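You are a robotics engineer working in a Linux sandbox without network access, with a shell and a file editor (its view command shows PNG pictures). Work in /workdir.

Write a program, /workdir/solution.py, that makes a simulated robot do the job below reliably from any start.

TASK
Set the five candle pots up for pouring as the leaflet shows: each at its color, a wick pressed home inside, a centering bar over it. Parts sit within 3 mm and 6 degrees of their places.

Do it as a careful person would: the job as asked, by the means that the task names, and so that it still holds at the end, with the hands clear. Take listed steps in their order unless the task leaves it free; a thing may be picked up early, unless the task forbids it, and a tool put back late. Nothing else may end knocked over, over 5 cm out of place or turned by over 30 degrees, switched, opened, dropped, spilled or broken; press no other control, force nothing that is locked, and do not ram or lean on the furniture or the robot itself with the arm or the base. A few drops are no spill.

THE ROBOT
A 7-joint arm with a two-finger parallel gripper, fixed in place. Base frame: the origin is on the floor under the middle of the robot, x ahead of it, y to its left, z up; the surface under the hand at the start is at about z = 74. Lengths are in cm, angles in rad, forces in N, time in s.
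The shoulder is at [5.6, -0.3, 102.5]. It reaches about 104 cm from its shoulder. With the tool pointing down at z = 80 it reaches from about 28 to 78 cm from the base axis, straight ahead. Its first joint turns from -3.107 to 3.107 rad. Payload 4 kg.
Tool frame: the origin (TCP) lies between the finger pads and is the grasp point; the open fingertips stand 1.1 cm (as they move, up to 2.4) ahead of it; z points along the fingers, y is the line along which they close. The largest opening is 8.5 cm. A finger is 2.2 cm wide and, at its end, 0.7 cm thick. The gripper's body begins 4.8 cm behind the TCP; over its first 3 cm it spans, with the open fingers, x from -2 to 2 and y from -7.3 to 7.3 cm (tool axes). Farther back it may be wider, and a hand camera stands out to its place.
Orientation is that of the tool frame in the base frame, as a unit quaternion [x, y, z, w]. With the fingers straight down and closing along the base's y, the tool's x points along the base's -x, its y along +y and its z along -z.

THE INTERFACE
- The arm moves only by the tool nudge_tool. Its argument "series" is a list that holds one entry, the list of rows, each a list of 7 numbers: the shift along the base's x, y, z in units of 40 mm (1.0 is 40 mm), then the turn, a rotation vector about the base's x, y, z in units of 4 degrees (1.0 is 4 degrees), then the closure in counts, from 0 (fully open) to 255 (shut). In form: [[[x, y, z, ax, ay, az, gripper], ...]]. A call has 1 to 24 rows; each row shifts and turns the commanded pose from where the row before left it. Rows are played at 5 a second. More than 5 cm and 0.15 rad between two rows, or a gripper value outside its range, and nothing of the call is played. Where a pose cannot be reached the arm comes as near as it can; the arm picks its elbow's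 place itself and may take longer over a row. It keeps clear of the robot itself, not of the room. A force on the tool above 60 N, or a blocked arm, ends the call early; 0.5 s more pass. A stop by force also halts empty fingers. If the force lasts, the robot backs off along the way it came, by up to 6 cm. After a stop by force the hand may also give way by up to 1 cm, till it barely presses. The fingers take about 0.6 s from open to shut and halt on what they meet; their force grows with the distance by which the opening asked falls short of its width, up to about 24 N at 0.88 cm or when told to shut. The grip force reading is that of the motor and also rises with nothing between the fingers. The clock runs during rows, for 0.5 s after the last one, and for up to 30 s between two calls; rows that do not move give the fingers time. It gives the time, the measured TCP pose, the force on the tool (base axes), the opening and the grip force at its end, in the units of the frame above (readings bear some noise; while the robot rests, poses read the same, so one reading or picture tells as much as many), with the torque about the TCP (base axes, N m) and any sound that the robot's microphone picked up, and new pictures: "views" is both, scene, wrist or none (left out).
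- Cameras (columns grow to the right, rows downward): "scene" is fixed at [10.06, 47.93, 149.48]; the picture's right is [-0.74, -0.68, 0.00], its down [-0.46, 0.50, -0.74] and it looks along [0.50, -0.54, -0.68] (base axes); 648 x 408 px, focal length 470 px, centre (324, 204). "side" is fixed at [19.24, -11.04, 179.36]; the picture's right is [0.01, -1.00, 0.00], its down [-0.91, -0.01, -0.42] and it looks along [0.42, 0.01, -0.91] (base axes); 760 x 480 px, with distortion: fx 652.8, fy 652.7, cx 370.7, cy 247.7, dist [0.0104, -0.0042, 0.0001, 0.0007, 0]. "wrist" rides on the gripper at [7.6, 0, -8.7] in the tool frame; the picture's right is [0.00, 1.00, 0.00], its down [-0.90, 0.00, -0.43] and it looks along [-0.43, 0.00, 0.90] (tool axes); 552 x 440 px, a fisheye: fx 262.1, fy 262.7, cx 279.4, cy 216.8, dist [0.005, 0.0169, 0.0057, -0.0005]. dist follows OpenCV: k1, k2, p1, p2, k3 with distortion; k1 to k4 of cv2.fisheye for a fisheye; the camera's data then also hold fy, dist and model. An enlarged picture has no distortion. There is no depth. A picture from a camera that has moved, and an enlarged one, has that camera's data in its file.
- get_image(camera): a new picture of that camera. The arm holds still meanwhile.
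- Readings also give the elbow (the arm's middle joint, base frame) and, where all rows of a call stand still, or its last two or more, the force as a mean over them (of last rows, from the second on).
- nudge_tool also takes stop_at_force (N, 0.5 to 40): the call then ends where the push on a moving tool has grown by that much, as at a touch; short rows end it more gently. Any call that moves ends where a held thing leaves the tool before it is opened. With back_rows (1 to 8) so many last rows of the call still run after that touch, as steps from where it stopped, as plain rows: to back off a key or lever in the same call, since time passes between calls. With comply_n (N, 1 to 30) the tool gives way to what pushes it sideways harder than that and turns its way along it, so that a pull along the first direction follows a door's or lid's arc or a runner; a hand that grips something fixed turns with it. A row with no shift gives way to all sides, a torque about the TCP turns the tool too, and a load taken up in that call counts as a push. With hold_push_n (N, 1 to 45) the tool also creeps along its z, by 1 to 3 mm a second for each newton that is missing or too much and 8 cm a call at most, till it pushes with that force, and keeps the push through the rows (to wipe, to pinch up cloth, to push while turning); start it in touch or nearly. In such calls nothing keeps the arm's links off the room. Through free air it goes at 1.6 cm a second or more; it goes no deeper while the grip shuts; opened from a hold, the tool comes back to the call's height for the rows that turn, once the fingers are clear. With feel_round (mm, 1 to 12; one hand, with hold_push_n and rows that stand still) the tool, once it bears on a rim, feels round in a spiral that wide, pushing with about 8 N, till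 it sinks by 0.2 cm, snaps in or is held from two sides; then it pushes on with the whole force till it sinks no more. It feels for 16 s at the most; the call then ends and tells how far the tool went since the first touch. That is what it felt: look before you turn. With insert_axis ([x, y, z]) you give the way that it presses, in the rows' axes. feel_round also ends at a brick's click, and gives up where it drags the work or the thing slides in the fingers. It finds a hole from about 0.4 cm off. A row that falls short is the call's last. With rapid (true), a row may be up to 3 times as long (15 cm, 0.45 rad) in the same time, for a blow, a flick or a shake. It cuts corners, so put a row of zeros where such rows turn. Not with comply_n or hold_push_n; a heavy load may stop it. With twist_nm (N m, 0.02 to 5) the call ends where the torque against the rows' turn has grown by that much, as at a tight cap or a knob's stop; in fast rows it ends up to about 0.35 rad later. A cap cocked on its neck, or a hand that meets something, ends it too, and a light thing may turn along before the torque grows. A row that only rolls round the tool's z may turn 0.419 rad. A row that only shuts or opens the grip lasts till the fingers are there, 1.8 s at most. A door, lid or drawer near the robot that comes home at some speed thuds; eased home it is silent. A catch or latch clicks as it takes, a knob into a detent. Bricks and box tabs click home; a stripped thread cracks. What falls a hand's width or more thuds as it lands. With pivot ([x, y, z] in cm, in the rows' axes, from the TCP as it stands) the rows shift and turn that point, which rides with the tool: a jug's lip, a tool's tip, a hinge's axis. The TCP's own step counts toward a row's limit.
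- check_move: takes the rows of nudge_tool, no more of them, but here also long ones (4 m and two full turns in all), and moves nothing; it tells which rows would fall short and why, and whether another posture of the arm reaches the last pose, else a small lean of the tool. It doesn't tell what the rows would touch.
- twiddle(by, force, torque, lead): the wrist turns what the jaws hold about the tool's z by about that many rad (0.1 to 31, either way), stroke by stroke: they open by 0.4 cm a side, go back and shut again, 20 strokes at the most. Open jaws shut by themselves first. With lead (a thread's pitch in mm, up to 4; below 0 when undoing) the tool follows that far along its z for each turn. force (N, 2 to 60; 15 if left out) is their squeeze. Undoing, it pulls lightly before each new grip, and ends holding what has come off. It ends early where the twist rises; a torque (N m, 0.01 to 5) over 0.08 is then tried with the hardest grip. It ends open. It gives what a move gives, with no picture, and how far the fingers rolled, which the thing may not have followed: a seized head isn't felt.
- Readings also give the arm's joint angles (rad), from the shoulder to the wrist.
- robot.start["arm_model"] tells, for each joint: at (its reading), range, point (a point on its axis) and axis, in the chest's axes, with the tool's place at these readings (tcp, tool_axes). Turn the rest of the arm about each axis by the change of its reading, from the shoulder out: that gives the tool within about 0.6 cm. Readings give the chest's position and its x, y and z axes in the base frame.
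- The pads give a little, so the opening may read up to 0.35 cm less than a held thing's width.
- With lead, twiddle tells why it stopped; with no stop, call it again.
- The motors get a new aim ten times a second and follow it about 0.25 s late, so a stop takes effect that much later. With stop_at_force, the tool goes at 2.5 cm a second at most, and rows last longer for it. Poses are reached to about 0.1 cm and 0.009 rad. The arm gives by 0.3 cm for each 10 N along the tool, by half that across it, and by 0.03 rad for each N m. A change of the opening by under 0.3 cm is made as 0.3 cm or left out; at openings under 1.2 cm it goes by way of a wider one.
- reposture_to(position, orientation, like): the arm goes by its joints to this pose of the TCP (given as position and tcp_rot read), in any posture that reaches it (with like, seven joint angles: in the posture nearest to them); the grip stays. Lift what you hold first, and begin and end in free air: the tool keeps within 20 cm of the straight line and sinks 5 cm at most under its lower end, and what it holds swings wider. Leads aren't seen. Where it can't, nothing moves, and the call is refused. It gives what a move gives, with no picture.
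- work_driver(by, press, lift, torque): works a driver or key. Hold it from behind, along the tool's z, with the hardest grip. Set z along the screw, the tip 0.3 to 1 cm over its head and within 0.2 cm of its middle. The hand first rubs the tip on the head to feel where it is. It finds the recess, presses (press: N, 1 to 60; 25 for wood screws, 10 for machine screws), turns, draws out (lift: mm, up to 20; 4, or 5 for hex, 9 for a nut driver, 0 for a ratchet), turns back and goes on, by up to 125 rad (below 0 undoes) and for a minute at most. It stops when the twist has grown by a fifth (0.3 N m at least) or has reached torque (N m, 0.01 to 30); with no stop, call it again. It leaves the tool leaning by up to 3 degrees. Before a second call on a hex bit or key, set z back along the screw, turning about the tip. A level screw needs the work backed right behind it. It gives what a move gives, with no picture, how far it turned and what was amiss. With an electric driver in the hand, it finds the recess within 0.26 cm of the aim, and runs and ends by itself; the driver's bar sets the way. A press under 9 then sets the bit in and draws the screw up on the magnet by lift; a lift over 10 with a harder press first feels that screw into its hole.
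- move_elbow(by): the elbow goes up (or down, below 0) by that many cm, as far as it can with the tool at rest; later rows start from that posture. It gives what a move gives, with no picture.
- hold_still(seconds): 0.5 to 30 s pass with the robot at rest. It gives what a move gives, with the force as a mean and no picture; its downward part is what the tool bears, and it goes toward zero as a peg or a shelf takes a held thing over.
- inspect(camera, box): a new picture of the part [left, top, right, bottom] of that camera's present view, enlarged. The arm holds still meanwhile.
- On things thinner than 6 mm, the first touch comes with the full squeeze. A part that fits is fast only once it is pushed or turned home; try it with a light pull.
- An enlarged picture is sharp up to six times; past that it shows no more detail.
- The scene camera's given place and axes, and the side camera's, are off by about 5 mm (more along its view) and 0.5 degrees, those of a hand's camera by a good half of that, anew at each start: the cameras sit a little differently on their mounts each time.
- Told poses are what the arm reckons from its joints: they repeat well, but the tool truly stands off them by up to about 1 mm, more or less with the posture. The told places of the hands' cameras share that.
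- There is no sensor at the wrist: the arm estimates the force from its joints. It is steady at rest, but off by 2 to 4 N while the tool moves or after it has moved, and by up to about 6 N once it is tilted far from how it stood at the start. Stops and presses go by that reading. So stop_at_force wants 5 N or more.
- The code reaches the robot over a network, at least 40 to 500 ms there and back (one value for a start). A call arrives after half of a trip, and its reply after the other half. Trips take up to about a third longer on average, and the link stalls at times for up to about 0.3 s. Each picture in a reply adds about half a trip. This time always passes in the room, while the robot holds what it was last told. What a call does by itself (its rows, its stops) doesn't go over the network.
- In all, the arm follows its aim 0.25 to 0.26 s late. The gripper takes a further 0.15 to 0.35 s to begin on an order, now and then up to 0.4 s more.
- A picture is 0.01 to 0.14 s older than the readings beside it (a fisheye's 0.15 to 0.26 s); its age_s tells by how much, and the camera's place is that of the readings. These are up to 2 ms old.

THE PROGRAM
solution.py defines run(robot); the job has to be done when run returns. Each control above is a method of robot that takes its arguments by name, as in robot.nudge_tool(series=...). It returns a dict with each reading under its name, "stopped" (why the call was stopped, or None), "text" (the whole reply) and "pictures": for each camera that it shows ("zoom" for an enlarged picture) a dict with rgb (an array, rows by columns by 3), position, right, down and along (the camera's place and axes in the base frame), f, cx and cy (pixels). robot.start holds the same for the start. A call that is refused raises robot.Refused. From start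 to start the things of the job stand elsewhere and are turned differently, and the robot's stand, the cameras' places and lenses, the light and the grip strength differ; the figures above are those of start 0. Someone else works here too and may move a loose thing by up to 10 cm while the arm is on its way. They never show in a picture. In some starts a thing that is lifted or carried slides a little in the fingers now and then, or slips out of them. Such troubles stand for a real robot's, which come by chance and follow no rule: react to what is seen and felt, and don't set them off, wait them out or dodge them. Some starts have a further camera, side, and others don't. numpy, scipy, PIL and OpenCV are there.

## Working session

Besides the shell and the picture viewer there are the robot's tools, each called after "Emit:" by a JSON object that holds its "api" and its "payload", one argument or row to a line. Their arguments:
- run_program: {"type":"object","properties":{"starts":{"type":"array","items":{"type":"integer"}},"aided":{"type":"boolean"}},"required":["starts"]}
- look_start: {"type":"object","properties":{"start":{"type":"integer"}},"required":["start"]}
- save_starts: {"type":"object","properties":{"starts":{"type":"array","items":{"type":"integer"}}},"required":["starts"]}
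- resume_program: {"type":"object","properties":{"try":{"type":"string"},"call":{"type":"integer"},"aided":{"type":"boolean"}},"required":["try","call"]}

Start 0 reads:
time_s: 0.0
position: [29.94, -34.87, 106.11]
tcp_rot: [0.0, 1.0, 0.001, 0.0]
force: [0.0, 0.0, 0.0]
moment: [0.0, 0.0, 0.0]
width: 8.53
finger_force: 0.1
joint angles: [-0.962, 0.274, 0.016, 1.485, -0.005, 1.382, -2.164]
elbow: [12.09, -9.68, 143.01]
chest position: [-0.0, -0.0, 102.48]
chest axes: [[1.0, -0.0002, 0.0], [0.0002, 1.0, 0.0], [0.0, 0.0, 1.0]]
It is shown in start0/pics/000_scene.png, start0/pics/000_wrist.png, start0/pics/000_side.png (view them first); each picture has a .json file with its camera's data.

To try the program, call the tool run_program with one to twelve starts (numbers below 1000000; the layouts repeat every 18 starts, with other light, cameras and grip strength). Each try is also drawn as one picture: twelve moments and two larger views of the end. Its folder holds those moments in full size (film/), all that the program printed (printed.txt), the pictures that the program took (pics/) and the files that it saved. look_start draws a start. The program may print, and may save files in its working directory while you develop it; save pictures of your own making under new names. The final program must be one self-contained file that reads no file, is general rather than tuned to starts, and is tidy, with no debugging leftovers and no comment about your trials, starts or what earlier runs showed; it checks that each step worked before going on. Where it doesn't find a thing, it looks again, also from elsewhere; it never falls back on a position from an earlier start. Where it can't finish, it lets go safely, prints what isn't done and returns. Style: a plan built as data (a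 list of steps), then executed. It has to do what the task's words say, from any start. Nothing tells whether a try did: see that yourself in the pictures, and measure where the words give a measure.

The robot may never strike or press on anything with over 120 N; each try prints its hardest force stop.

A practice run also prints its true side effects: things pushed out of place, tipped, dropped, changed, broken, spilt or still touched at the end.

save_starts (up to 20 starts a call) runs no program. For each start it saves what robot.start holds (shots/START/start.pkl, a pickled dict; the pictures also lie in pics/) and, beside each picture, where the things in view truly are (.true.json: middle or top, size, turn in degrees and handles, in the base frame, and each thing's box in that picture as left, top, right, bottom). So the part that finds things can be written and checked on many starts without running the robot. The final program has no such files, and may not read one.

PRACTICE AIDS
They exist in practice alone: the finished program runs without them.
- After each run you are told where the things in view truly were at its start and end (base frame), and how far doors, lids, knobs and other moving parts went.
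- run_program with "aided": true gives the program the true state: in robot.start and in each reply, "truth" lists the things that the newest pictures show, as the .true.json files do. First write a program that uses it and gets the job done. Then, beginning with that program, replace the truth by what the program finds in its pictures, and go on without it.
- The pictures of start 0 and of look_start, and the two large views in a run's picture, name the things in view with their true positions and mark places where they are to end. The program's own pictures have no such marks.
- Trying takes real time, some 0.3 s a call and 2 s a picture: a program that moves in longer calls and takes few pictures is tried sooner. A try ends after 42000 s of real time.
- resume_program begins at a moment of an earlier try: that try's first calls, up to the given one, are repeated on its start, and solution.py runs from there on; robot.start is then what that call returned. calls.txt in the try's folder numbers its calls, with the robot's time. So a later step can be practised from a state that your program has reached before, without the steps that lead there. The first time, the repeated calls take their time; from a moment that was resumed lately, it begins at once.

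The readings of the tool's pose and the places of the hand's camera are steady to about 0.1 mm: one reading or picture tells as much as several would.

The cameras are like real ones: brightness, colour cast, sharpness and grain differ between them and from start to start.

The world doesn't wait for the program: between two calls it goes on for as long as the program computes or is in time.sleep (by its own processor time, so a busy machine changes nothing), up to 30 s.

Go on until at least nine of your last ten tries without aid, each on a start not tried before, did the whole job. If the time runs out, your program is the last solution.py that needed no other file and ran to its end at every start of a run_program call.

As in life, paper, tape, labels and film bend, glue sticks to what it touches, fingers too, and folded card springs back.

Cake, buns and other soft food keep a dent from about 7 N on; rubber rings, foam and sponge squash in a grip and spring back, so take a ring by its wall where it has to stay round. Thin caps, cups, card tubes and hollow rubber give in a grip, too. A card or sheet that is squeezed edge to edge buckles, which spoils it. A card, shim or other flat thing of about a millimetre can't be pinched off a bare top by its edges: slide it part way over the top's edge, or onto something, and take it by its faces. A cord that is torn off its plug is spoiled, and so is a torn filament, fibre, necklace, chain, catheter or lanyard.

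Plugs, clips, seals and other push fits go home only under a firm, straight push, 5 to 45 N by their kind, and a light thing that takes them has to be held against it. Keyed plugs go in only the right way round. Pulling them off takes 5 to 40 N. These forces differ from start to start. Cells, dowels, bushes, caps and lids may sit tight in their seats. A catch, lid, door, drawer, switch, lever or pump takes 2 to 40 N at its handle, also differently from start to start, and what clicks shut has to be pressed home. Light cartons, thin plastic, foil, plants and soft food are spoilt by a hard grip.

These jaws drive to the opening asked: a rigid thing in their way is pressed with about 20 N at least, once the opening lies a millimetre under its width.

```bash
cd /workdir && ls -laR . | head -50 && cat start0/pics/*.json; nproc; free -g; python3 -c "import cv2, scipy, numpy; print(cv2.__version__, scipy.__version__, numpy.__version__)"; python3 --version
```

```text
.:
total 16
drwxr-xr-x  4 agent agent 4096 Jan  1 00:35 .
drwxr-xr-x 22 root  root  4096 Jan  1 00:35 ..
drwxr-xr-x  2 agent agent 4096 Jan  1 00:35 pics
drwxr-xr-x  3 agent agent 4096 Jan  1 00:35 start0

./pics:
total 8
drwxr-xr-x 2 agent agent 4096 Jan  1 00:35 .
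drwxr-xr-x 4 agent agent 4096 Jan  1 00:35 ..

./start0:
total 12
drwxr-xr-x 3 agent agent 4096 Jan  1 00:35 .
drwxr-xr-x 4 agent agent 4096 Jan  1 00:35 ..
drwxr-xr-x 2 agent agent 4096 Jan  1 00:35 pics

./start0/pics:
total 1248
drwxr-xr-x 2 agent agent   4096 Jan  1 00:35 .
drwxr-xr-x 3 agent agent   4096 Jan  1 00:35 ..
-rw-r--r-- 1 agent agent    197 Jan  1  1970 000_scene.json
-rw-r--r-- 1 agent agent 450855 Jan  1  1970 000_scene.png
-rw-r--r-- 1 agent agent    274 Jan  1  1970 000_side.json
-rw-r--r-- 1 agent agent 424921 Jan  1  1970 000_side.png
-rw-r--r-- 1 agent agent    269 Jan  1  1970 000_wrist.json
-rw-r--r-- 1 agent agent 374902 Jan  1  1970 000_wrist.png
{"position": [10.06, 47.93, 149.48], "right": [-0.7375, -0.6753, 0.0], "down": [-0.4573, 0.4994, -0.7358], "along": [0.4969, -0.5427, -0.6772], "f": 469.7, "cx": 324.0, "cy": 204.0, "age_s": 0.029}{"position": [19.24, -11.04, 179.36], "right": [0.0147, -0.9999, 0.0], "down": [-0.9079, -0.0133, -0.4189], "along": [0.4188, 0.0061, -0.908], "f": 652.8, "cx": 370.7, "cy": 247.7, "fy": 652.7, "dist": [0.0104, -0.0042, 0.0001, 0.0007, 0], "model": "radial", "age_s": 0.049}{"position": [22.33, -34.78, 114.75], "right": [0.0008, 1.0, 0.0021], "down": [0.9024, -0.0017, 0.4308], "along": [0.4308, 0.0015, -0.9024], "f": 262.1, "cx": 279.4, "cy": 216.8, "fy": 262.7, "dist": [0.005, 0.0169, 0.0057, -0.0005], "model": "fisheye", "age_s": 0.206}2
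               total        used        free      shared  buff/cache   available
Mem:               3           0           3           0           0           3
Swap:              0           0           0
4.12.0 1.16.1 2.3.5
Python 3.13.15
```

View /workdir/start0/pics/000_scene.png

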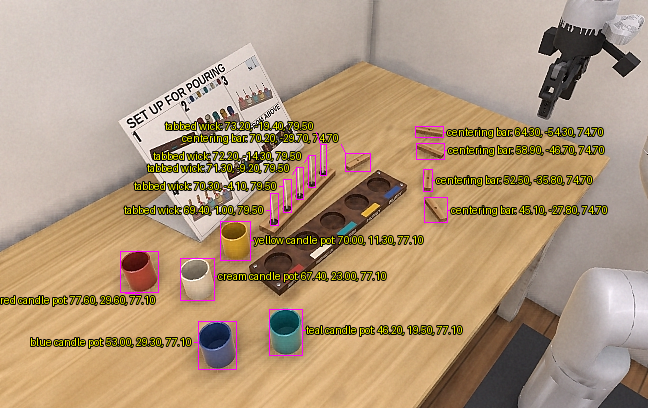

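View /workdir/start0/pics/000_wrist.png

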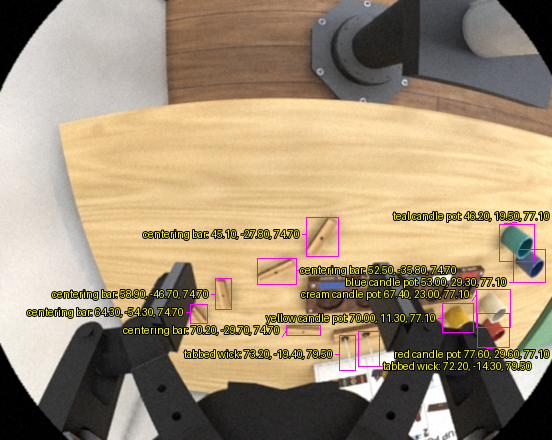

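View /workdir/start0/pics/000_side.png

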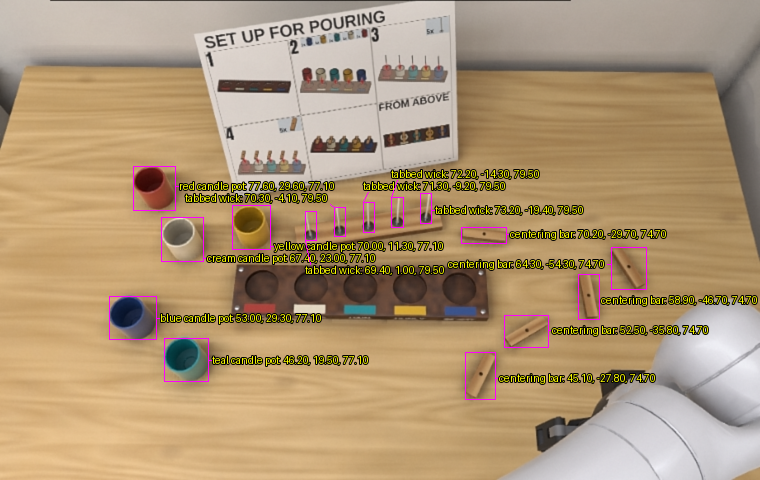

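Emit:
{"api": "save_starts", "payload": {
  "starts": [0,1,2,3,4,5,6,7,8,9,10,11,12,13,14,15,16,17]
}}

```text
shots/0: start.pkl, pics/000_scene.true.json, pics/000_wrist.true.json, pics/000_side.true.json
shots/1: start.pkl, pics/000_scene.true.json, pics/000_wrist.true.json, pics/000_side.true.json
shots/2: start.pkl, pics/000_scene.true.json, pics/000_wrist.true.json, pics/000_side.true.json
shots/3: start.pkl, pics/000_scene.true.json, pics/000_wrist.true.json, pics/000_side.true.json
shots/4: start.pkl, pics/000_scene.true.json, pics/000_wrist.true.json, pics/000_side.true.json
shots/5: start.pkl, pics/000_scene.true.json, pics/000_wrist.true.json, pics/000_side.true.json
shots/6: start.pkl, pics/000_scene.true.json, pics/000_wrist.true.json, pics/000_side.true.json
shots/7: start.pkl, pics/000_scene.true.json, pics/000_wrist.true.json, pics/000_side.true.json
shots/8: start.pkl, pics/000_scene.true.json, pics/000_wrist.true.json, pics/000_side.true.json
shots/9: start.pkl, pics/000_scene.true.json, pics/000_wrist.true.json, pics/000_side.true.json
shots/10: start.pkl, pics/000_scene.true.json, pics/000_wrist.true.json, pics/000_side.true.json
shots/11: start.pkl, pics/000_scene.true.json, pics/000_wrist.true.json, pics/000_side.true.json
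shots/12: start.pkl, pics/000_scene.true.json, pics/000_wrist.true.json, pics/000_side.true.json
shots/13: start.pkl, pics/000_scene.true.json, pics/000_wrist.true.json, pics/000_side.true.json
shots/14: start.pkl, pics/000_scene.true.json, pics/000_wrist.true.json, pics/000_side.true.json
shots/15: start.pkl, pics/000_scene.true.json, pics/000_wrist.true.json, pics/000_side.true.json
shots/16: start.pkl, pics/000_scene.true.json, pics/000_wrist.true.json, pics/000_side.true.json
shots/17: start.pkl, pics/000_scene.true.json, pics/000_wrist.true.json, pics/000_side.true.json
```

```bash
cd /workdir && ls shots/0 shots/0/pics; cat shots/0/pics/000_side.true.json; echo; python3 -c "
import pickle
d=pickle.load(open('shots/0/start.pkl','rb'))
for k,v in d.items():
    if k=='pictures':
        for c,p in v.items():
            print(c,{a:(b.shape if a=='rgb' else b) for a,b in p.items()})
    else: print(k,repr(v))
"
```

```text
shots/0:
pics
start.pkl

shots/0/pics:
000_scene.json
000_scene.png
000_scene.true.json
000_side.json
000_side.png
000_side.true.json
000_wrist.json
000_wrist.png
000_wrist.true.json
{"time_s": 0.0, "things": [{"name": "red candle pot", "centre": [77.6, 29.6, 77.1], "size": [5.6, 5.6, 6.2], "yaw": 59.0, "tilt": 0, "foot_top_z": [74.0, 80.2], "box": [133, 166, 175, 210]}, {"name": "centering bar", "centre": [45.1, -27.8, 74.7], "size": [7.6, 1.8, 1.4], "yaw": -28.0, "tilt": 0, "foot_top_z": [74.0, 75.4], "box": [465, 352, 495, 399]}, {"name": "cream candle pot", "centre": [67.4, 23.0, 77.1], "size": [5.6, 5.6, 6.2], "yaw": 137.0, "tilt": 0, "foot_top_z": [74.0, 80.2], "box": [161, 217, 203, 261]}, {"name": "centering bar", "centre": [52.5, -35.8, 74.7], "size": [7.6, 1.8, 1.4], "yaw": -59.0, "tilt": 0, "foot_top_z": [74.0, 75.4], "box": [504, 315,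 548, 347]}, {"name": "teal candle pot", "centre": [46.2, 19.5, 77.1], "size": [5.6, 5.6, 6.2], "yaw": -29.0, "tilt": 0, "foot_top_z": [74.0, 80.2], "box": [164, 338, 208, 381]}, {"name": "centering bar", "centre": [70.2, -29.7, 74.7], "size": [7.6, 1.8, 1.4], "yaw": 84.0, "tilt": 0, "foot_top_z": [74.0, 75.4], "box": [461, 227, 506, 243]}, {"name": "yellow candle pot", "centre": [70.0, 11.3, 77.1], "size": [5.6, 5.6, 6.2], "yaw": -116.0, "tilt": 0, "foot_top_z": [74.0, 80.2], "box": [232, 205, 270, 249]}, {"name": "centering bar", "centre": [64.3, -54.3, 74.7], "size": [7.6, 1.8, 1.4], "yaw": -155.0, "tilt": 0, "foot_top_z": [74.0, 75.4], "box": [611, 247, 646, 289]}, {"name": "blue candle pot", "centre": [53.0, 29.3, 77.1], "size": [5.6, 5.6, 6.2], "yaw": 149.0, "tilt": 0, "foot_top_z": [74.0, 80.2], "box": [109, 296, 156, 339]}, {"name": "centering bar", "centre": [58.9, -46.7, 74.7], "size": [7.6, 1.8, 1.4], "yaw": -176.0, "tilt": 0, "foot_top_z": [74.0, 75.4], "box": [578, 274, 599, 319]}, {"name": "tabbed wick", "centre": [69.4, 1.0, 79.5], "size": [2.0, 2.0, 9.5], "yaw": -80.0, "tilt": 0, "foot_top_z": [74.8, 84.3], "box": [305, 211, 316, 240]}, {"name": "tabbed wick", "centre": [70.3, -4.1, 79.5], "size": [2.0, 2.0, 9.5], "yaw": -80.0, "tilt": 0, "foot_top_z": [74.8, 84.3], "box": [334, 207, 345, 236]}, {"name": "tabbed wick", "centre": [71.3, -9.2, 79.5], "size": [2.0, 2.0, 9.5], "yaw": -80.0, "tilt": 0, "foot_top_z": [74.8, 84.3], "box": [363, 202, 374, 232]}, {"name": "tabbed wick", "centre": [72.2, -14.3, 79.5], "size": [2.0, 2.0, 9.5], "yaw": -80.0, "tilt": 0, "foot_top_z": [74.8, 84.3], "box": [391, 197, 403, 227]}, {"name": "tabbed wick", "centre": [73.2, -19.4, 79.5], "size": [2.0, 2.0, 9.5], "yaw": -80.0, "tilt": 0, "foot_top_z": [74.8, 84.3], "box": [420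, 193, 431, 223]}]}
stopped None
text 'time_s: 0.0\nposition: [29.94, -34.87, 106.11]\ntcp_rot: [0.0, 1.0, 0.001, 0.0]\nforce: [0.0, 0.0, 0.0]\nmoment: [0.0, 0.0, 0.0]\nwidth: 8.53\nfinger_force: 0.1\njoint angles: [-0.962, 0.274, 0.016, 1.485, -0.005, 1.382, -2.164]\nelbow: [12.09, -9.68, 143.01]\nchest position: [-0.0, -0.0, 102.48]\nchest axes: [[1.0, -0.0002, 0.0], [0.0002, 1.0, 0.0], [0.0, 0.0, 1.0]]'
time_s 0.0
position [29.94, -34.87, 106.11]
tcp_rot [0.0, 1.0, 0.001, 0.0]
force [0.0, 0.0, 0.0]
moment [0.0, 0.0, 0.0]
width 8.53
finger_force 0.1
joint angles [-0.962, 0.274, 0.016, 1.485, -0.005, 1.382, -2.164]
elbow [12.09, -9.68, 143.01]
chest position [-0.0, -0.0, 102.48]
chest axes [[1.0, -0.0002, 0.0], [0.0002, 1.0, 0.0], [0.0, 0.0, 1.0]]
scene {'position': array([ 10.06,  47.93, 149.48]), 'right': array([-0.7375, -0.6753,  0.    ]), 'down': array([-0.4573,  0.4994, -0.7358]), 'along': array([ 0.4969, -0.5427, -0.6772]), 'f': 469.7, 'cx': 324.0, 'cy': 204.0, 'age_s': 0.029, 'rgb': (408, 648, 3)}
wrist {'position': array([ 22.33, -34.78, 114.75]), 'right': array([8.0e-04, 1.0e+00, 2.1e-03]), 'down': array([ 0.9024, -0.0017,  0.4308]), 'along': array([ 0.4308,  0.0015, -0.9024]), 'f': 262.1, 'cx': 279.4, 'cy': 216.8, 'fy': 262.7, 'dist': array([ 0.005 ,  0.0169,  0.0057, -0.0005]), 'model': 'fisheye', 'age_s': 0.206, 'rgb': (440, 552, 3)}
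side {'position': array([ 19.24, -11.04, 179.36]), 'right': array([ 0.0147, -0.9999,  0.    ]), 'down': array([-0.9079, -0.0133, -0.4189]), 'along': array([ 0.4188,  0.0061, -0.908 ]), 'f': 652.8, 'cx': 370.7, 'cy': 247.7, 'fy': 652.7, 'dist': array([ 0.0104, -0.0042,  0.0001,  0.0007,  0.    ]), 'model': 'radial', 'age_s': 0.049, 'rgb': (480, 760, 3)}
arm_model {'at': [-0.9615, 0.27454, 0.01553, 1.48545, -0.00559, 1.3823, -2.16386], 'range': [[-3.05433, 3.05433], [-2.19911, 2.19911], [-3.05433, 3.05433], [0.03491, 2.53073], [-3.05433, 3.05433], [-2.04204, 2.04204], [-3.05433, 3.05433]], 'point': [[6.0, 0.0, -12.84], [5.56, -0.31, 0.0], [8.3, -5.35, 20.25], [12.09, -9.67, 40.5], [24.07, -26.28, 36.58], [29.9, -34.9, 34.59], [29.93, -34.87, 17.84]], 'axis': [[0.0, 0.0, 1.0], [0.8201, 0.5723, 0.0], [-0.1551, 0.2223, -0.9626], [0.8285, 0.5599, -0.0042], [-0.5493, 0.8142, 0.188], [0.8291, 0.5591, 0.0013], [-0.0007, -0.0012, 1.0]], 'slides': [False, False, False, False, False, False, False], 'tcp': [29.94, -34.85, 3.64], 'tool_axes': [[-1.0, -0.0003, -0.0007], [-0.0003, 1.0, 0.0012], [0.0007, 0.0012, -1.0]]}
```

```bash
cd /workdir && mkdir -p my && python3 -c "
import pickle,cv2,numpy as np,json
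for s in range(18):
    d=pickle.load(open(f'shots/{s}/start.pkl','rb'))
    print(s,d['position'],d['tcp_rot'],d['joint angles'],d['chest position'])
    for c,p in d['pictures'].items() if 'pictures' in d else [(c,d[c]) for c in ('scene','wrist','side') if c in d]:
        print('   ',c,p['position'],p['along'],p['f'],p['rgb'].shape, p.get('dist'))
print(d.keys())
"
```

```text
0 [29.94, -34.87, 106.11] [0.0, 1.0, 0.001, 0.0] [-0.962, 0.274, 0.016, 1.485, -0.005, 1.382, -2.164] [-0.0, -0.0, 102.48]
    scene [ 10.06  47.93 149.48] [ 0.4969 -0.5427 -0.6772] 469.7 (408, 648, 3) None
    wrist [ 22.33 -34.78 114.75] [ 0.4308  0.0015 -0.9024] 262.1 (440, 552, 3) [ 0.005   0.0169  0.0057 -0.0005]
    side [ 19.24 -11.04 179.36] [ 0.4188  0.0061 -0.908 ] 652.8 (480, 760, 3) [ 0.0104 -0.0042  0.0001  0.0007  0.    ]
1 [45.92, -29.09, 98.45] [-0.001, 1.0, 0.0, 0.001] [-0.407, 0.494, 0.36, 1.429, -0.178, 1.25, -2.356] [-0.01, -0.01, 102.47]
    scene [ 21.74  70.63 142.15] [ 0.4417 -0.6539 -0.6143] 484.5 (408, 648, 3) None
    wrist [ 38.26 -29.2  107.08] [ 0.4313  0.001  -0.9022] 262.1 (440, 552, 3) [ 0.005   0.0169  0.0057 -0.0005]
    side [ 28.5    6.58 175.86] [ 0.3265 -0.0049 -0.9452] 649.8 (480, 760, 3) [ 0.0104 -0.0042  0.0001  0.0007  0.    ]
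2 [46.64, -27.98, 102.53] [-0.001, 1.0, 0.0, 0.001] [-0.307, 0.476, 0.489, 1.344, -0.223, 1.374, -2.347] [-0.0, -0.0, 102.47]
    scene [  9.51  57.65 141.65] [ 0.5297 -0.5959 -0.6037] 511.1 (408, 648, 3) None
    wrist [ 38.89 -28.03 111.16] [ 0.4324  0.     -0.9017] 262.1 (440, 552, 3) [ 0.005   0.0169  0.0057 -0.0005]
    side [ 45.73  10.74 182.79] [ 0.1665 -0.0649 -0.9839] 594.3 (480, 760, 3) [ 0.0104 -0.0042  0.0001  0.0007  0.    ]
3 [30.4, -34.48, 107.93] [0.001, 1.0, 0.0, 0.0] [-0.956, 0.267, 0.003, 1.438, 0.0, 1.436, -2.183] [-0.01, -0.01, 102.46]
    scene [ 17.54  38.17 154.97] [ 0.4541 -0.5196 -0.7237] 445.2 (408, 648, 3) None
    wrist [ 22.78 -34.39 116.56] [ 4.307e-01 -7.000e-04 -9.025e-01] 262.1 (440, 552, 3) [ 0.005   0.0169  0.0057 -0.0005]
    side [ 35.25 -16.06 180.26] [ 0.2514  0.0106 -0.9678] 652.8 (480, 760, 3) [ 0.0104 -0.0042  0.0001  0.0007  0.    ]
4 [43.78, -14.08, 105.52] [0.0, 1.0, 0.0, 0.0] [0.005, 0.239, 0.471, 1.574, -0.11, 1.354, -2.663] [0.0, -0.01, 102.47]
    scene [ 48.5   81.7  139.86] [ 0.1199 -0.7918 -0.5988] 421.9 (408, 648, 3) None
    wrist [ 36.03 -14.07 114.18] [ 4.295e-01  1.000e-04 -9.030e-01] 262.1 (440, 552, 3) [ 0.005   0.0169  0.0057 -0.0005]
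    side [ 16.81 -21.28 218.89] [ 0.2586  0.1153 -0.9591] 640.0 (480, 760, 3) [ 0.0104 -0.0042  0.0001  0.0007  0.    ]
5 [36.82, -27.24, 107.02] [-0.001, 1.0, 0.0, -0.001] [-0.6, 0.241, 0.164, 1.503, -0.038, 1.401, -2.374] [-0.0, 0.01, 102.48]
    scene [  7.76  60.28 138.78] [ 0.5589 -0.6064 -0.5655] 477.5 (408, 648, 3) None
    wrist [ 29.27 -27.24 115.66] [ 4.312e-01 -1.000e-04 -9.023e-01] 262.1 (440, 552, 3) [ 0.005   0.0169  0.0057 -0.0005]
    side [ 67.38  -4.53 188.5 ] [-0.0661 -0.0636 -0.9958] 370.3 (480, 760, 3) [ 0.0104 -0.0042  0.0001  0.0007  0.    ]
6 [46.61, 1.06, 102.78] [0.001, 1.0, 0.0, 0.001] [2.251, -0.785, 1.464, 1.649, 0.78, 1.588, 2.328] [0.02, 0.01, 102.48]
    scene [-16.99 122.59 178.65] [ 0.4551 -0.7184 -0.5261] 560.5 (408, 648, 3) None
    wrist [ 38.93   1.01 111.41] [ 4.314e-01  1.000e-04 -9.021e-01] 262.1 (440, 552, 3) [ 0.005   0.0169  0.0057 -0.0005]
    side [ 18.7   -1.22 221.42] [ 0.2795 -0.1184 -0.9528] 652.8 (480, 760, 3) [ 0.0104 -0.0042  0.0001  0.0007  0.    ]
7 [47.76, 25.97, 104.45] [0.0, 1.0, 0.0, 0.0] [0.363, 0.468, -0.318, 1.278, 0.143, 1.417, 2.471] [-0.0, 0.0, 102.48]
    scene [ -2.43 -48.89 160.65] [ 0.5981  0.3958 -0.6968] 487.9 (408, 648, 3) None
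    wrist [ 40.09  25.89 113.1 ] [ 4.304e-01 -3.000e-04 -9.027e-01] 262.1 (440, 552, 3) [ 0.005   0.0169  0.0057 -0.0005]
    side [ 35.08  -9.91 191.2 ] [ 0.2612 -0.0103 -0.9652] 424.2 (480, 760, 3) [ 0.0104 -0.0042  0.0001  0.0007  0.    ]
8 [34.42, -30.51, 105.07] [0.0, 1.0, 0.0, 0.0] [-0.824, 0.265, 0.0, 1.531, 0.0, 1.346, -2.318] [-0.01, 0.01, 102.47]
    scene [ 38.09  67.79 151.66] [ 0.2805 -0.6475 -0.7086] 367.1 (408, 648, 3) None
    wrist [ 26.84 -30.58 113.72] [ 0.4305  0.0012 -0.9026] 262.1 (440, 552, 3) [ 0.005   0.0169  0.0057 -0.0005]
    side [ 49.43 -14.25 189.44] [ 0.0938  0.0575 -0.9939] 399.7 (480, 760, 3) [ 0.0104 -0.0042  0.0001  0.0007  0.    ]
9 [38.93, 24.84, 107.3] [0.0, 1.0, 0.0, 0.001] [0.375, 0.267, -0.36, 1.477, 0.096, 1.412, 2.402] [-0.0, -0.01, 102.48]
    scene [ 21.86 -50.76 167.62] [ 0.3932  0.428  -0.8138] 366.9 (408, 648, 3) None
    wrist [ 31.3   24.94 115.93] [ 4.331e-01  1.000e-04 -9.013e-01] 262.1 (440, 552, 3) [ 0.005   0.0169  0.0057 -0.0005]
    side [ 16.75  23.49 216.19] [ 0.2987 -0.1725 -0.9386] 652.8 (480, 760, 3) [ 0.0104 -0.0042  0.0001  0.0007  0.    ]
10 [30.91, -34.07, 105.48] [0.0, 1.0, -0.001, 0.0] [-0.941, 0.274, 0.0, 1.506, 0.002, 1.36, -2.199] [-0.0, 0.01, 102.49]
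    scene [ 18.75  51.06 150.07] [ 0.4506 -0.5972 -0.6636] 479.4 (408, 648, 3) None
    wrist [ 23.32 -33.98 114.08] [ 0.4292 -0.0014 -0.9032] 262.1 (440, 552, 3) [ 0.005   0.0169  0.0057 -0.0005]
    side [ 34.72 -19.04 183.54] [ 0.2214  0.029  -0.9747] 606.2 (480, 760, 3) [ 0.0104 -0.0042  0.0001  0.0007  0.    ]
11 [49.29, 22.96, 98.79] [0.0, 1.0, 0.0, 0.0] [0.136, 0.543, -0.576, 1.41, 0.298, 1.276, 2.407] [-0.01, -0.0, 102.47]
    scene [ 29.13 -60.27 169.76] [ 0.3092  0.4256 -0.8505] 328.1 (408, 648, 3) None
    wrist [ 41.71  22.99 107.44] [ 4.300e-01 -6.000e-04 -9.028e-01] 262.1 (440, 552, 3) [ 0.005   0.0169  0.0057 -0.0005]
    side [ 62.65  -7.17 190.59] [ 0.0088 -0.0339 -0.9994] 438.7 (480, 760, 3) [ 0.0104 -0.0042  0.0001  0.0007  0.    ]
12 [45.14, -30.26, 103.08] [0.0, 1.0, 0.0, 0.0] [-0.403, 0.471, 0.422, 1.321, -0.19, 1.389, -2.323] [0.02, 0.01, 102.48]
    scene [  4.39  54.35 142.46] [ 0.5439 -0.6017 -0.5849] 493.9 (408, 648, 3) None
    wrist [ 37.45 -30.21 111.73] [ 4.299e-01  8.000e-04 -9.029e-01] 262.1 (440, 552, 3) [ 0.005   0.0169  0.0057 -0.0005]
    side [ 34.56   4.67 184.75] [ 0.1982 -0.0552 -0.9786] 564.5 (480, 760, 3) [ 0.0104 -0.0042  0.0001  0.0007  0.    ]
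13 [46.02, 0.73, 103.08] [0.001, 1.0, 0.0, 0.001] [-0.82, 0.841, -1.712, 1.606, 0.834, 1.653, 2.271] [-0.0, 0.01, 102.5]
    scene [ 36.76  73.08 141.23] [ 0.2839 -0.7494 -0.5982] 445.5 (408, 648, 3) None
    wrist [ 38.44   0.68 111.71] [ 4.312e-01  1.000e-04 -9.023e-01] 262.1 (440, 552, 3) [ 0.005   0.0169  0.0057 -0.0005]
    side [ 41.63  -5.73 184.53] [ 0.1847  0.0052 -0.9828] 602.5 (480, 760, 3) [ 0.0104 -0.0042  0.0001  0.0007  0.    ]
14 [51.67, -6.39, 99.9] [0.0, 1.0, 0.0, 0.001] [0.396, 0.478, 0.831, 1.529, -0.361, 1.293, -2.663] [0.02, 0.01, 102.48]
    scene [ 28.67  83.71 145.7 ] [ 0.3114 -0.7031 -0.6392] 420.9 (408, 648, 3) None
    wrist [ 44.14  -6.4  108.53] [ 4.326e-01 -1.000e-04 -9.016e-01] 262.1 (440, 552, 3) [ 0.005   0.0169  0.0057 -0.0005]
    side [ 73.31  26.59 184.96] [-0.148  -0.1927 -0.97  ] 515.8 (480, 760, 3) [ 0.0104 -0.0042  0.0001  0.0007  0.    ]
15 [42.39, -17.78, 106.47] [0.0, 1.0, 0.001, 0.001] [0.197, 0.286, 0.883, 1.555, -0.225, 1.407, -2.438] [-0.02, 0.0, 102.46]
    scene [ 31.69  67.35 147.51] [ 0.3575 -0.6395 -0.6806] 369.2 (408, 648, 3) None
    wrist [ 34.83 -17.75 115.1 ] [ 0.4328  0.0025 -0.9015] 262.1 (440, 552, 3) [ 0.005   0.0169  0.0057 -0.0005]
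    side [ 39.27 -29.75 184.24] [ 0.2522  0.1992 -0.947 ] 412.5 (480, 760, 3) [ 0.0104 -0.0042  0.0001  0.0007  0.    ]
16 [53.63, -1.69, 103.15] [-0.001, 1.0, 0.0, 0.0] [-0.661, 0.688, -1.204, 1.351, 0.635, 1.517, 2.656] [-0.01, 0.01, 102.49]
    scene [ 21.34 -71.42 156.31] [ 0.4352  0.5271 -0.7299] 397.6 (408, 648, 3) None
    wrist [ 45.9   -1.69 111.79] [ 0.4314  0.002  -0.9022] 262.1 (440, 552, 3) [ 0.005   0.0169  0.0057 -0.0005]
    side [ 73.1  -12.02 188.34] [-0.1454 -0.0323 -0.9888] 538.8 (480, 760, 3) [ 0.0104 -0.0042  0.0001  0.0007  0.    ]
17 [45.48, -6.85, 108.11] [0.001, 1.0, 0.0, -0.001] [0.157, 0.218, 0.424, 1.511, -0.089, 1.433, -2.871] [0.0, 0.0, 102.47]
    scene [ -3.26  67.2  141.05] [ 0.5755 -0.5896 -0.5668] 475.8 (408, 648, 3) None
    wrist [ 37.87  -6.77 116.76] [ 0.4287 -0.0018 -0.9034] 262.1 (440, 552, 3) [ 0.005   0.0169  0.0057 -0.0005]
    side [ 36.72 -23.1  190.79] [ 0.2219  0.1251 -0.967 ] 390.5 (480, 760, 3) [ 0.0104 -0.0042  0.0001  0.0007  0.    ]
dict_keys(['stopped', 'text', 'time_s', 'position', 'tcp_rot', 'force', 'moment', 'width', 'finger_force', 'joint angles', 'elbow', 'chest position', 'chest axes', 'pictures', 'arm_model'])
```

```bash
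cd /workdir && python3 -c "
import json,glob
for s in range(18):
    T={}
    for c in ('scene','side','wrist'):
        for t in json.load(open(f'shots/{s}/pics/000_{c}.true.json'))['things']:
            T[(t['name'],tuple(t['centre']))]=t
    print('start',s)
    for k in sorted(T): 
        t=T[k]; print('   ',t['name'],t['centre'],t['size'],t['yaw'],t['foot_top_z'], {a:b for a,b in t.items() if a not in ('name','centre','size','yaw','tilt','foot_top_z','box')})
" | head -150
```

```text
start 0
    blue candle pot [53.0, 29.3, 77.1] [5.6, 5.6, 6.2] 149.0 [74.0, 80.2] {}
    centering bar [45.1, -27.8, 74.7] [7.6, 1.8, 1.4] -28.0 [74.0, 75.4] {}
    centering bar [52.5, -35.8, 74.7] [7.6, 1.8, 1.4] -59.0 [74.0, 75.4] {}
    centering bar [58.9, -46.7, 74.7] [7.6, 1.8, 1.4] -176.0 [74.0, 75.4] {}
    centering bar [64.3, -54.3, 74.7] [7.6, 1.8, 1.4] -155.0 [74.0, 75.4] {}
    centering bar [70.2, -29.7, 74.7] [7.6, 1.8, 1.4] 84.0 [74.0, 75.4] {}
    cream candle pot [67.4, 23.0, 77.1] [5.6, 5.6, 6.2] 137.0 [74.0, 80.2] {}
    red candle pot [77.6, 29.6, 77.1] [5.6, 5.6, 6.2] 59.0 [74.0, 80.2] {}
    tabbed wick [69.4, 1.0, 79.5] [2.0, 2.0, 9.5] -80.0 [74.8, 84.3] {}
    tabbed wick [70.3, -4.1, 79.5] [2.0, 2.0, 9.5] -80.0 [74.8, 84.3] {}
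    tabbed wick [71.3, -9.2, 79.5] [2.0, 2.0, 9.5] -80.0 [74.8, 84.3] {}
    tabbed wick [72.2, -14.3, 79.5] [2.0, 2.0, 9.5] -80.0 [74.8, 84.3] {}
    tabbed wick [73.2, -19.4, 79.5] [2.0, 2.0, 9.5] -80.0 [74.8, 84.3] {}
    teal candle pot [46.2, 19.5, 77.1] [5.6, 5.6, 6.2] -29.0 [74.0, 80.2] {}
    yellow candle pot [70.0, 11.3, 77.1] [5.6, 5.6, 6.2] -116.0 [74.0, 80.2] {}
start 1
    blue candle pot [63.8, 42.0, 77.1] [5.6, 5.6, 6.2] 116.0 [74.0, 80.2] {}
    centering bar [40.4, -7.0, 74.7] [7.6, 1.8, 1.4] 78.0 [74.0, 75.4] {}
    centering bar [45.9, -25.9, 74.7] [7.6, 1.8, 1.4] -97.0 [74.0, 75.4] {}
    centering bar [61.9, -30.3, 74.7] [7.6, 1.8, 1.4] 19.0 [74.0, 75.4] {}
    centering bar [63.8, -20.6, 74.7] [7.6, 1.8, 1.4] -115.0 [74.0, 75.4] {}
    centering bar [73.1, -25.6, 74.7] [7.6, 1.8, 1.4] -137.0 [74.0, 75.4] {}
    cream candle pot [73.3, 34.2, 77.1] [5.6, 5.6, 6.2] -55.0 [74.0, 80.2] {}
    red candle pot [74.6, 43.2, 77.1] [5.6, 5.6, 6.2] -84.0 [74.0, 80.2] {}
    tabbed wick [72.8, -9.6, 79.5] [2.0, 2.0, 9.5] -94.0 [74.8, 84.3] {}
    tabbed wick [73.2, -4.4, 79.5] [2.0, 2.0, 9.5] -94.0 [74.8, 84.3] {}
    tabbed wick [73.5, 0.8, 79.5] [2.0, 2.0, 9.5] -94.0 [74.8, 84.3] {}
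    tabbed wick [73.9, 5.9, 79.5] [2.0, 2.0, 9.5] -94.0 [74.8, 84.3] {}
    tabbed wick [74.3, 11.1, 79.5] [2.0, 2.0, 9.5] -94.0 [74.8, 84.3] {}
    teal candle pot [47.6, 32.2, 77.1] [5.6, 5.6, 6.2] -46.0 [74.0, 80.2] {}
    yellow candle pot [71.0, 22.8, 77.1] [5.6, 5.6, 6.2] -79.0 [74.0, 80.2] {}
start 2
    blue candle pot [46.0, 25.3, 77.1] [5.6, 5.6, 6.2] -17.0 [74.0, 80.2] {}
    centering bar [42.5, -38.7, 74.7] [7.6, 1.8, 1.4] -23.0 [74.0, 75.4] {}
    centering bar [48.8, -13.0, 74.7] [7.6, 1.8, 1.4] -105.0 [74.0, 75.4] {}
    centering bar [56.6, -38.1, 74.7] [7.6, 1.8, 1.4] 86.0 [74.0, 75.4] {}
    centering bar [64.9, -30.4, 74.7] [7.6, 1.8, 1.4] 70.0 [74.0, 75.4] {}
    centering bar [76.8, -33.2, 74.7] [7.6, 1.8, 1.4] -37.0 [74.0, 75.4] {}
    cream candle pot [72.6, 26.8, 77.1] [5.6, 5.6, 6.2] -80.0 [74.0, 80.2] {}
    red candle pot [82.4, 33.2, 77.1] [5.6, 5.6, 6.2] 41.0 [74.0, 80.2] {}
    tabbed wick [68.1, -17.4, 79.5] [2.0, 2.0, 9.5] -105.0 [74.8, 84.3] {}
    tabbed wick [69.5, -12.4, 79.5] [2.0, 2.0, 9.5] -105.0 [74.8, 84.3] {}
    tabbed wick [70.8, -7.4, 79.5] [2.0, 2.0, 9.5] -105.0 [74.8, 84.3] {}
    tabbed wick [72.2, -2.4, 79.5] [2.0, 2.0, 9.5] -105.0 [74.8, 84.3] {}
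    tabbed wick [73.5, 2.6, 79.5] [2.0, 2.0, 9.5] -105.0 [74.8, 84.3] {}
    teal candle pot [60.4, 21.6, 77.1] [5.6, 5.6, 6.2] 91.0 [74.0, 80.2] {}
    wick stand [70.8, -7.4, 74.8] [26.0, 4.4, 1.6] -105.0 [74.0, 75.6] {}
    yellow candle pot [72.2, 15.4, 77.1] [5.6, 5.6, 6.2] -60.0 [74.0, 80.2] {}
start 3
    blue candle pot [41.3, 10.3, 77.1] [5.6, 5.6, 6.2] -85.0 [74.0, 80.2] {}
    centering bar [42.8, -37.9, 74.7] [7.6, 1.8, 1.4] -130.0 [74.0, 75.4] {}
    centering bar [52.1, -42.8, 74.7] [7.6, 1.8, 1.4] -89.0 [74.0, 75.4] {}
    centering bar [62.7, -40.9, 74.7] [7.6, 1.8, 1.4] -109.0 [74.0, 75.4] {}
    centering bar [71.2, -49.8, 74.7] [7.6, 1.8, 1.4] 105.0 [74.0, 75.4] {}
    centering bar [74.5, -32.5, 74.7] [7.6, 1.8, 1.4] 71.0 [74.0, 75.4] {}
    cream candle pot [71.6, 13.7, 77.1] [5.6, 5.6, 6.2] -85.0 [74.0, 80.2] {}
    red candle pot [69.0, 22.5, 77.1] [5.6, 5.6, 6.2] 79.0 [74.0, 80.2] {}
    tabbed wick [70.4, -23.9, 79.5] [2.0, 2.0, 9.5] -98.0 [74.8, 84.3] {}
    tabbed wick [71.2, -18.8, 79.5] [2.0, 2.0, 9.5] -98.0 [74.8, 84.3] {}
    tabbed wick [71.9, -13.6, 79.5] [2.0, 2.0, 9.5] -98.0 [74.8, 84.3] {}
    tabbed wick [72.6, -8.5, 79.5] [2.0, 2.0, 9.5] -98.0 [74.8, 84.3] {}
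    tabbed wick [73.3, -3.3, 79.5] [2.0, 2.0, 9.5] -98.0 [74.8, 84.3] {}
    teal candle pot [45.8, -0.2, 77.1] [5.6, 5.6, 6.2] 16.0 [74.0, 80.2] {}
    yellow candle pot [76.4, 4.9, 77.1] [5.6, 5.6, 6.2] -79.0 [74.0, 80.2] {}
start 4
    blue candle pot [57.8, 41.2, 77.1] [5.6, 5.6, 6.2] -112.0 [74.0, 80.2] {}
    centering bar [50.1, -44.5, 74.7] [7.6, 1.8, 1.4] 45.0 [74.0, 75.4] {}
    centering bar [51.5, -30.0, 74.7] [7.6, 1.8, 1.4] -18.0 [74.0, 75.4] {}
    centering bar [61.9, -31.8, 74.7] [7.6, 1.8, 1.4] -114.0 [74.0, 75.4] {}
    centering bar [68.3, -49.5, 74.7] [7.6, 1.8, 1.4] 93.0 [74.0, 75.4] {}
    centering bar [70.0, -32.1, 74.7] [7.6, 1.8, 1.4] 175.0 [74.0, 75.4] {}
    cream candle pot [71.6, 25.0, 77.1] [5.6, 5.6, 6.2] 55.0 [74.0, 80.2] {}
    red candle pot [68.8, 35.8, 77.1] [5.6, 5.6, 6.2] 142.0 [74.0, 80.2] {}
    tabbed wick [72.5, 6.6, 79.5] [2.0, 2.0, 9.5] -90.0 [74.8, 84.3] {}
    tabbed wick [72.6, -9.0, 79.5] [2.0, 2.0, 9.5] -90.0 [74.8, 84.3] {}
    tabbed wick [72.6, -3.8, 79.5] [2.0, 2.0, 9.5] -90.0 [74.8, 84.3] {}
    tabbed wick [72.6, 1.4, 79.5] [2.0, 2.0, 9.5] -90.0 [74.8, 84.3] {}
    tabbed wick [72.7, -14.2, 79.5] [2.0, 2.0, 9.5] -90.0 [74.8, 84.3] {}
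    teal candle pot [58.8, 25.2, 77.1] [5.6, 5.6, 6.2] 25.0 [74.0, 80.2] {}
    wick stand [72.6, -3.8, 74.8] [26.0, 4.4, 1.6] -90.0 [74.0, 75.6] {}
    yellow candle pot [73.8, 15.6, 77.1] [5.6, 5.6, 6.2] -140.0 [74.0, 80.2] {}
start 5
    blue candle pot [66.5, 37.3, 77.1] [5.6, 5.6, 6.2] -49.0 [74.0, 80.2] {}
    centering bar [48.7, -52.4, 74.7] [7.6, 1.8, 1.4] -129.0 [74.0, 75.4] {}
    centering bar [52.3, -33.3, 74.7] [7.6, 1.8, 1.4] 12.0 [74.0, 75.4] {}
    centering bar [66.9, -49.3, 74.7] [7.6, 1.8, 1.4] -46.0 [74.0, 75.4] {}
    centering bar [69.5, -35.2, 74.7] [7.6, 1.8, 1.4] 6.0 [74.0, 75.4] {}
    centering bar [73.2, -22.8, 74.7] [7.6, 1.8, 1.4] -65.0 [74.0, 75.4] {}
    cream candle pot [70.1, 28.7, 77.1] [5.6, 5.6, 6.2] -88.0 [74.0, 80.2] {}
    red candle pot [81.1, 30.3, 77.1] [5.6, 5.6, 6.2] -88.0 [74.0, 80.2] {}
    tabbed wick [68.5, -14.0, 79.5] [2.0, 2.0, 9.5] -92.0 [74.8, 84.3] {}
    tabbed wick [68.7, -8.8, 79.5] [2.0, 2.0, 9.5] -92.0 [74.8, 84.3] {}
    tabbed wick [68.9, -3.6, 79.5] [2.0, 2.0, 9.5] -92.0 [74.8, 84.3] {}
    tabbed wick [69.1, 1.6, 79.5] [2.0, 2.0, 9.5] -92.0 [74.8, 84.3] {}
    tabbed wick [69.3, 6.8, 79.5] [2.0, 2.0, 9.5] -92.0 [74.8, 84.3] {}
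    teal candle pot [38.0, 21.5, 77.1] [5.6, 5.6, 6.2] 126.0 [74.0, 80.2] {}
    yellow candle pot [68.4, 14.9, 77.1] [5.6, 5.6, 6.2] 153.0 [74.0, 80.2] {}
start 6
    blue candle pot [56.4, 33.6, 77.1] [5.6, 5.6, 6.2] -177.0 [74.0, 80.2] {}
    centering bar [45.4, -41.5, 74.7] [7.6, 1.8, 1.4] 96.0 [74.0, 75.4] {}
    centering bar [48.6, -31.4, 74.7] [7.6, 1.8, 1.4] 164.0 [74.0, 75.4] {}
    centering bar [52.6, -54.4, 74.7] [7.6, 1.8, 1.4] 80.0 [74.0, 75.4] {}
    centering bar [58.8, -41.2, 74.7] [7.6, 1.8, 1.4] -26.0 [74.0, 75.4] {}
    centering bar [73.7, -33.1, 74.7] [7.6, 1.8, 1.4] -115.0 [74.0, 75.4] {}
    cream candle pot [82.0, 18.6, 77.1] [5.6, 5.6, 6.2] -5.0 [74.0, 80.2] {}
    red candle pot [76.8, 26.9, 77.1] [5.6, 5.6, 6.2] 80.0 [74.0, 80.2] {}
    tabbed wick [72.2, 2.7, 79.5] [2.0, 2.0, 9.5] -87.0 [74.8, 84.3] {}
    tabbed wick [72.5, -2.5, 79.5] [2.0, 2.0, 9.5] -87.0 [74.8, 84.3] {}
    tabbed wick [72.8, -7.6, 79.5] [2.0, 2.0, 9.5] -87.0 [74.8, 84.3] {}
    tabbed wick [73.1, -12.8, 79.5] [2.0, 2.0, 9.5] -87.0 [74.8, 84.3] {}
    tabbed wick [73.4, -18.0, 79.5] [2.0, 2.0, 9.5] -87.0 [74.8, 84.3] {}
    teal candle pot [45.5, 8.0, 77.1] [5.6, 5.6, 6.2] 112.0 [74.0, 80.2] {}
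    wick stand [72.8, -7.6, 74.8] [26.0, 4.4, 1.6] -87.0 [74.0, 75.6] {}
    yellow candle pot [67.6, 16.9, 77.1] [5.6, 5.6, 6.2] -112.0 [74.0, 80.2] {}
start 7
    blue candle pot [57.7, 44.4, 77.1] [5.6, 5.6, 6.2] 57.0 [74.0, 80.2] {}
    centering bar [39.4, -8.6, 74.7] [7.6, 1.8, 1.4] -122.0 [74.0, 75.4] {}
    centering bar [44.9, -26.0, 74.7] [7.6, 1.8, 1.4] -161.0 [74.0, 75.4] {}
    centering bar [59.3, -38.2, 74.7] [7.6, 1.8, 1.4] -98.0 [74.0, 75.4] {}
    centering bar [76.2, -17.8, 74.7] [7.6, 1.8, 1.4] 170.0 [74.0, 75.4] {}
    centering bar [77.2, -39.2, 74.7] [7.6, 1.8, 1.4] 71.0 [74.0, 75.4] {}
    cream candle pot [67.9, 33.9, 77.1] [5.6, 5.6, 6.2] -82.0 [74.0, 80.2] {}
    red candle pot [76.8, 41.0, 77.1] [5.6, 5.6, 6.2] -97.0 [74.0, 80.2] {}
    tabbed wick [69.3, 8.6, 79.5] [2.0, 2.0, 9.5] -79.0 [74.8, 84.3] {}
    tabbed wick [70.3, 3.5, 79.5] [2.0, 2.0, 9.5] -79.0 [74.8, 84.3] {}
    tabbed wick [71.3, -1.6, 79.5] [2.0, 2.0, 9.5] -79.0 [74.8, 84.3] {}
    tabbed wick [72.3, -6.7, 79.5] [2.0, 2.0, 9.5] -79.0 [74.8, 84.3] {}
    tabbed wick [73.2, -11.8, 79.5] [2.0, 2.0, 9.5] -79.0 [74.8, 84.3] {}
    teal candle pot [45.1, 22.6, 77.1] [5.6, 5.6, 6.2] -121.0 [74.0, 80.2] {}
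    yellow candle pot [70.3, 23.6, 77.1] [5.6, 5.6, 6.2] 68.0 [74.0, 80.2] {}
start 8
    blue candle pot [42.4, 35.0, 77.1] [5.6, 5.6, 6.2] 161.0 [74.0, 80.2] {}
    centering bar [47.0, -29.6, 74.7] [7.6, 1.8, 1.4] -87.0 [74.0, 75.4] {}
    centering bar [54.4, -40.5, 74.7] [7.6, 1.8, 1.4] 161.0 [74.0, 75.4] {}
    centering bar [60.3, -52.9, 74.7] [7.6, 1.8, 1.4] 43.0 [74.0, 75.4] {}
    centering bar [72.3, -39.5, 74.7] [7.6, 1.8, 1.4] 122.0 [74.0, 75.4] {}
    centering bar [73.5, -21.9, 74.7] [7.6, 1.8, 1.4] 3.0 [74.0, 75.4] {}
    cream candle pot [74.7, 21.9, 77.1] [5.6, 5.6, 6.2] -142.0 [74.0, 80.2] {}
    red candle pot [79.5, 38.0, 77.1] [5.6, 5.6, 6.2] -45.0 [74.0, 80.2] {}
    tabbed wick [68.9, 4.6, 79.5] [2.0, 2.0, 9.5] -89.0 [74.8, 84.3] {}
    tabbed wick [69.0, -0.6, 79.5] [2.0, 2.0, 9.5] -89.0 [74.8, 84.3] {}
    tabbed wick [69.1, -5.8, 79.5] [2.0, 2.0, 9.5] -89.0 [74.8, 84.3] {}
    tabbed wick [69.2, -11.0, 79.5] [2.0, 2.0, 9.5] -89.0 [74.8, 84.3] {}
    tabbed wick [69.4, -16.2, 79.5] [2.0, 2.0, 9.5] -89.0 [74.8, 84.3] {}
    teal candle pot [50.8, 25.1, 77.1] [5.6, 5.6, 6.2] 99.0 [74.0, 80.2] {}
    yellow candle pot [76.7, 10.1, 77.1] [5.6, 5.6, 6.2] -179.0 [74.0, 80.2] {}
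start 9
    blue candle pot [54.1, 47.4, 77.1] [5.6, 5.6, 6.2] -3.0 [74.0, 80.2] {}
    centering bar [44.1, -24.5, 74.7] [7.6, 1.8, 1.4] -31.0 [74.0, 75.4] {}Exception ignored on flushing sys.stdout:
BrokenPipeError: [Errno 32] Broken pipe
```

```bash
cd /workdir && cat > my/mosaic.py <<'E'
import cv2,numpy as np,sys
def mosaic(ims,cols,scale=1.0):
    h=max(i.shape[0] for i in ims); w=max(i.shape[1] for i in ims)
    rows=(len(ims)+cols-1)//cols
    M=np.zeros((rows*h,cols*w,3),np.uint8)
    for k,i in enumerate(ims):
        M[k//cols*h:k//cols*h+i.shape[0],k%cols*w:k%cols*w+i.shape[1]]=i
    if scale!=1: M=cv2.resize(M,None,fx=scale,fy=scale,interpolation=cv2.INTER_AREA if scale<1 else cv2.INTER_CUBIC)
    return M
if __name__=='__main__':
    out=sys.argv[1]; cols=int(sys.argv[2]); sc=float(sys.argv[3])
    cv2.imwrite(out,mosaic([cv2.imread(f) for f in sys.argv[4:]],cols,sc))
E
python3 my/mosaic.py my/m_scene_a.png 3 1 shots/{0..8}/pics/000_scene.png
python3 my/mosaic.py my/m_scene_b.png 3 1 shots/{9..17}/pics/000_scene.png
python3 my/mosaic.py my/m_side_a.png 3 0.85 shots/{0..8}/pics/000_side.png
python3 my/mosaic.py my/m_side_b.png 3 0.85 shots/{9..17}/pics/000_side.png
python3 -c "
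import json,glob
names={}
for s in range(18):
    for c in ('scene','side','wrist'):
        for t in json.load(open(f'shots/{s}/pics/000_{c}.true.json'))['things']:
            names.setdefault((t['name'],tuple(t['size'])),{})[(s,tuple(t['centre']))]=t
for k,v in names.items():
    import numpy as np
    P=np.array([t['centre'] for t in v.values()])
    print(k,len(v),P.min(0),P.max(0), 'r', np.hypot(P[:,0],P[:,1]).min(), np.hypot(P[:,0],P[:,1]).max())
    if 'pot' not in k[0] and 'bar' not in k[0] and 'tabbed' not in k[0]:
        for kk,t in v.items(): print('    ',kk,t['yaw'],t['foot_top_z'])
"
```

```text
('red candle pot', (5.6, 5.6, 6.2)) 18 [57.7 22.5 77.1] [86.4 43.6 77.1] r 67.07406354172976 93.40085652712185
('centering bar', (7.6, 1.8, 1.4)) 90 [ 39.4 -55.6  74.7] [80.6 -7.  74.7] r 40.32765800291408 89.22477234490431
('cream candle pot', (5.6, 5.6, 6.2)) 18 [66.4 13.7 77.1] [82.  35.7 77.1] r 69.34666538486188 84.08305417859178
('teal candle pot', (5.6, 5.6, 6.2)) 18 [36.8 -0.2 77.1] [61.  39.9 77.1] r 39.37308725512898 70.17898545861146
('yellow candle pot', (5.6, 5.6, 6.2)) 18 [67.6  4.7 77.1] [76.9 25.8 77.1] r 69.68048507293845 78.42512352556417
('blue candle pot', (5.6, 5.6, 6.2)) 18 [41.3 10.3 77.1] [66.5 50.8 77.1] r 42.56500910372274 76.4267623283886
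('tabbed wick', (2.0, 2.0, 9.5)) 90 [ 68.1 -24.7  79.5] [76.2 16.3 79.5] r 68.56566195990527 77.30802028250368
('wick stand', (26.0, 4.4, 1.6)) 9 [ 70.8 -13.2  74.8] [74.9  5.9 74.8] r 71.18567271579303 74.98173110831732
     (2, (70.8, -7.4, 74.8)) -105.0 [74.0, 75.6]
     (4, (72.6, -3.8, 74.8)) -90.0 [74.0, 75.6]
     (6, (72.8, -7.6, 74.8)) -87.0 [74.0, 75.6]
     (12, (71.7, -13.2, 74.8)) -94.0 [74.0, 75.6]
     (13, (74.9, 3.5, 74.8)) -83.0 [74.0, 75.6]
     (14, (72.2, 5.9, 74.8)) -85.0 [74.0, 75.6]
     (15, (72.5, -12.2, 74.8)) -87.0 [74.0, 75.6]
     (16, (71.8, -11.2, 74.8)) -88.0 [74.0, 75.6]
     (17, (72.9, -3.2, 74.8)) -74.0 [74.0, 75.6]
```

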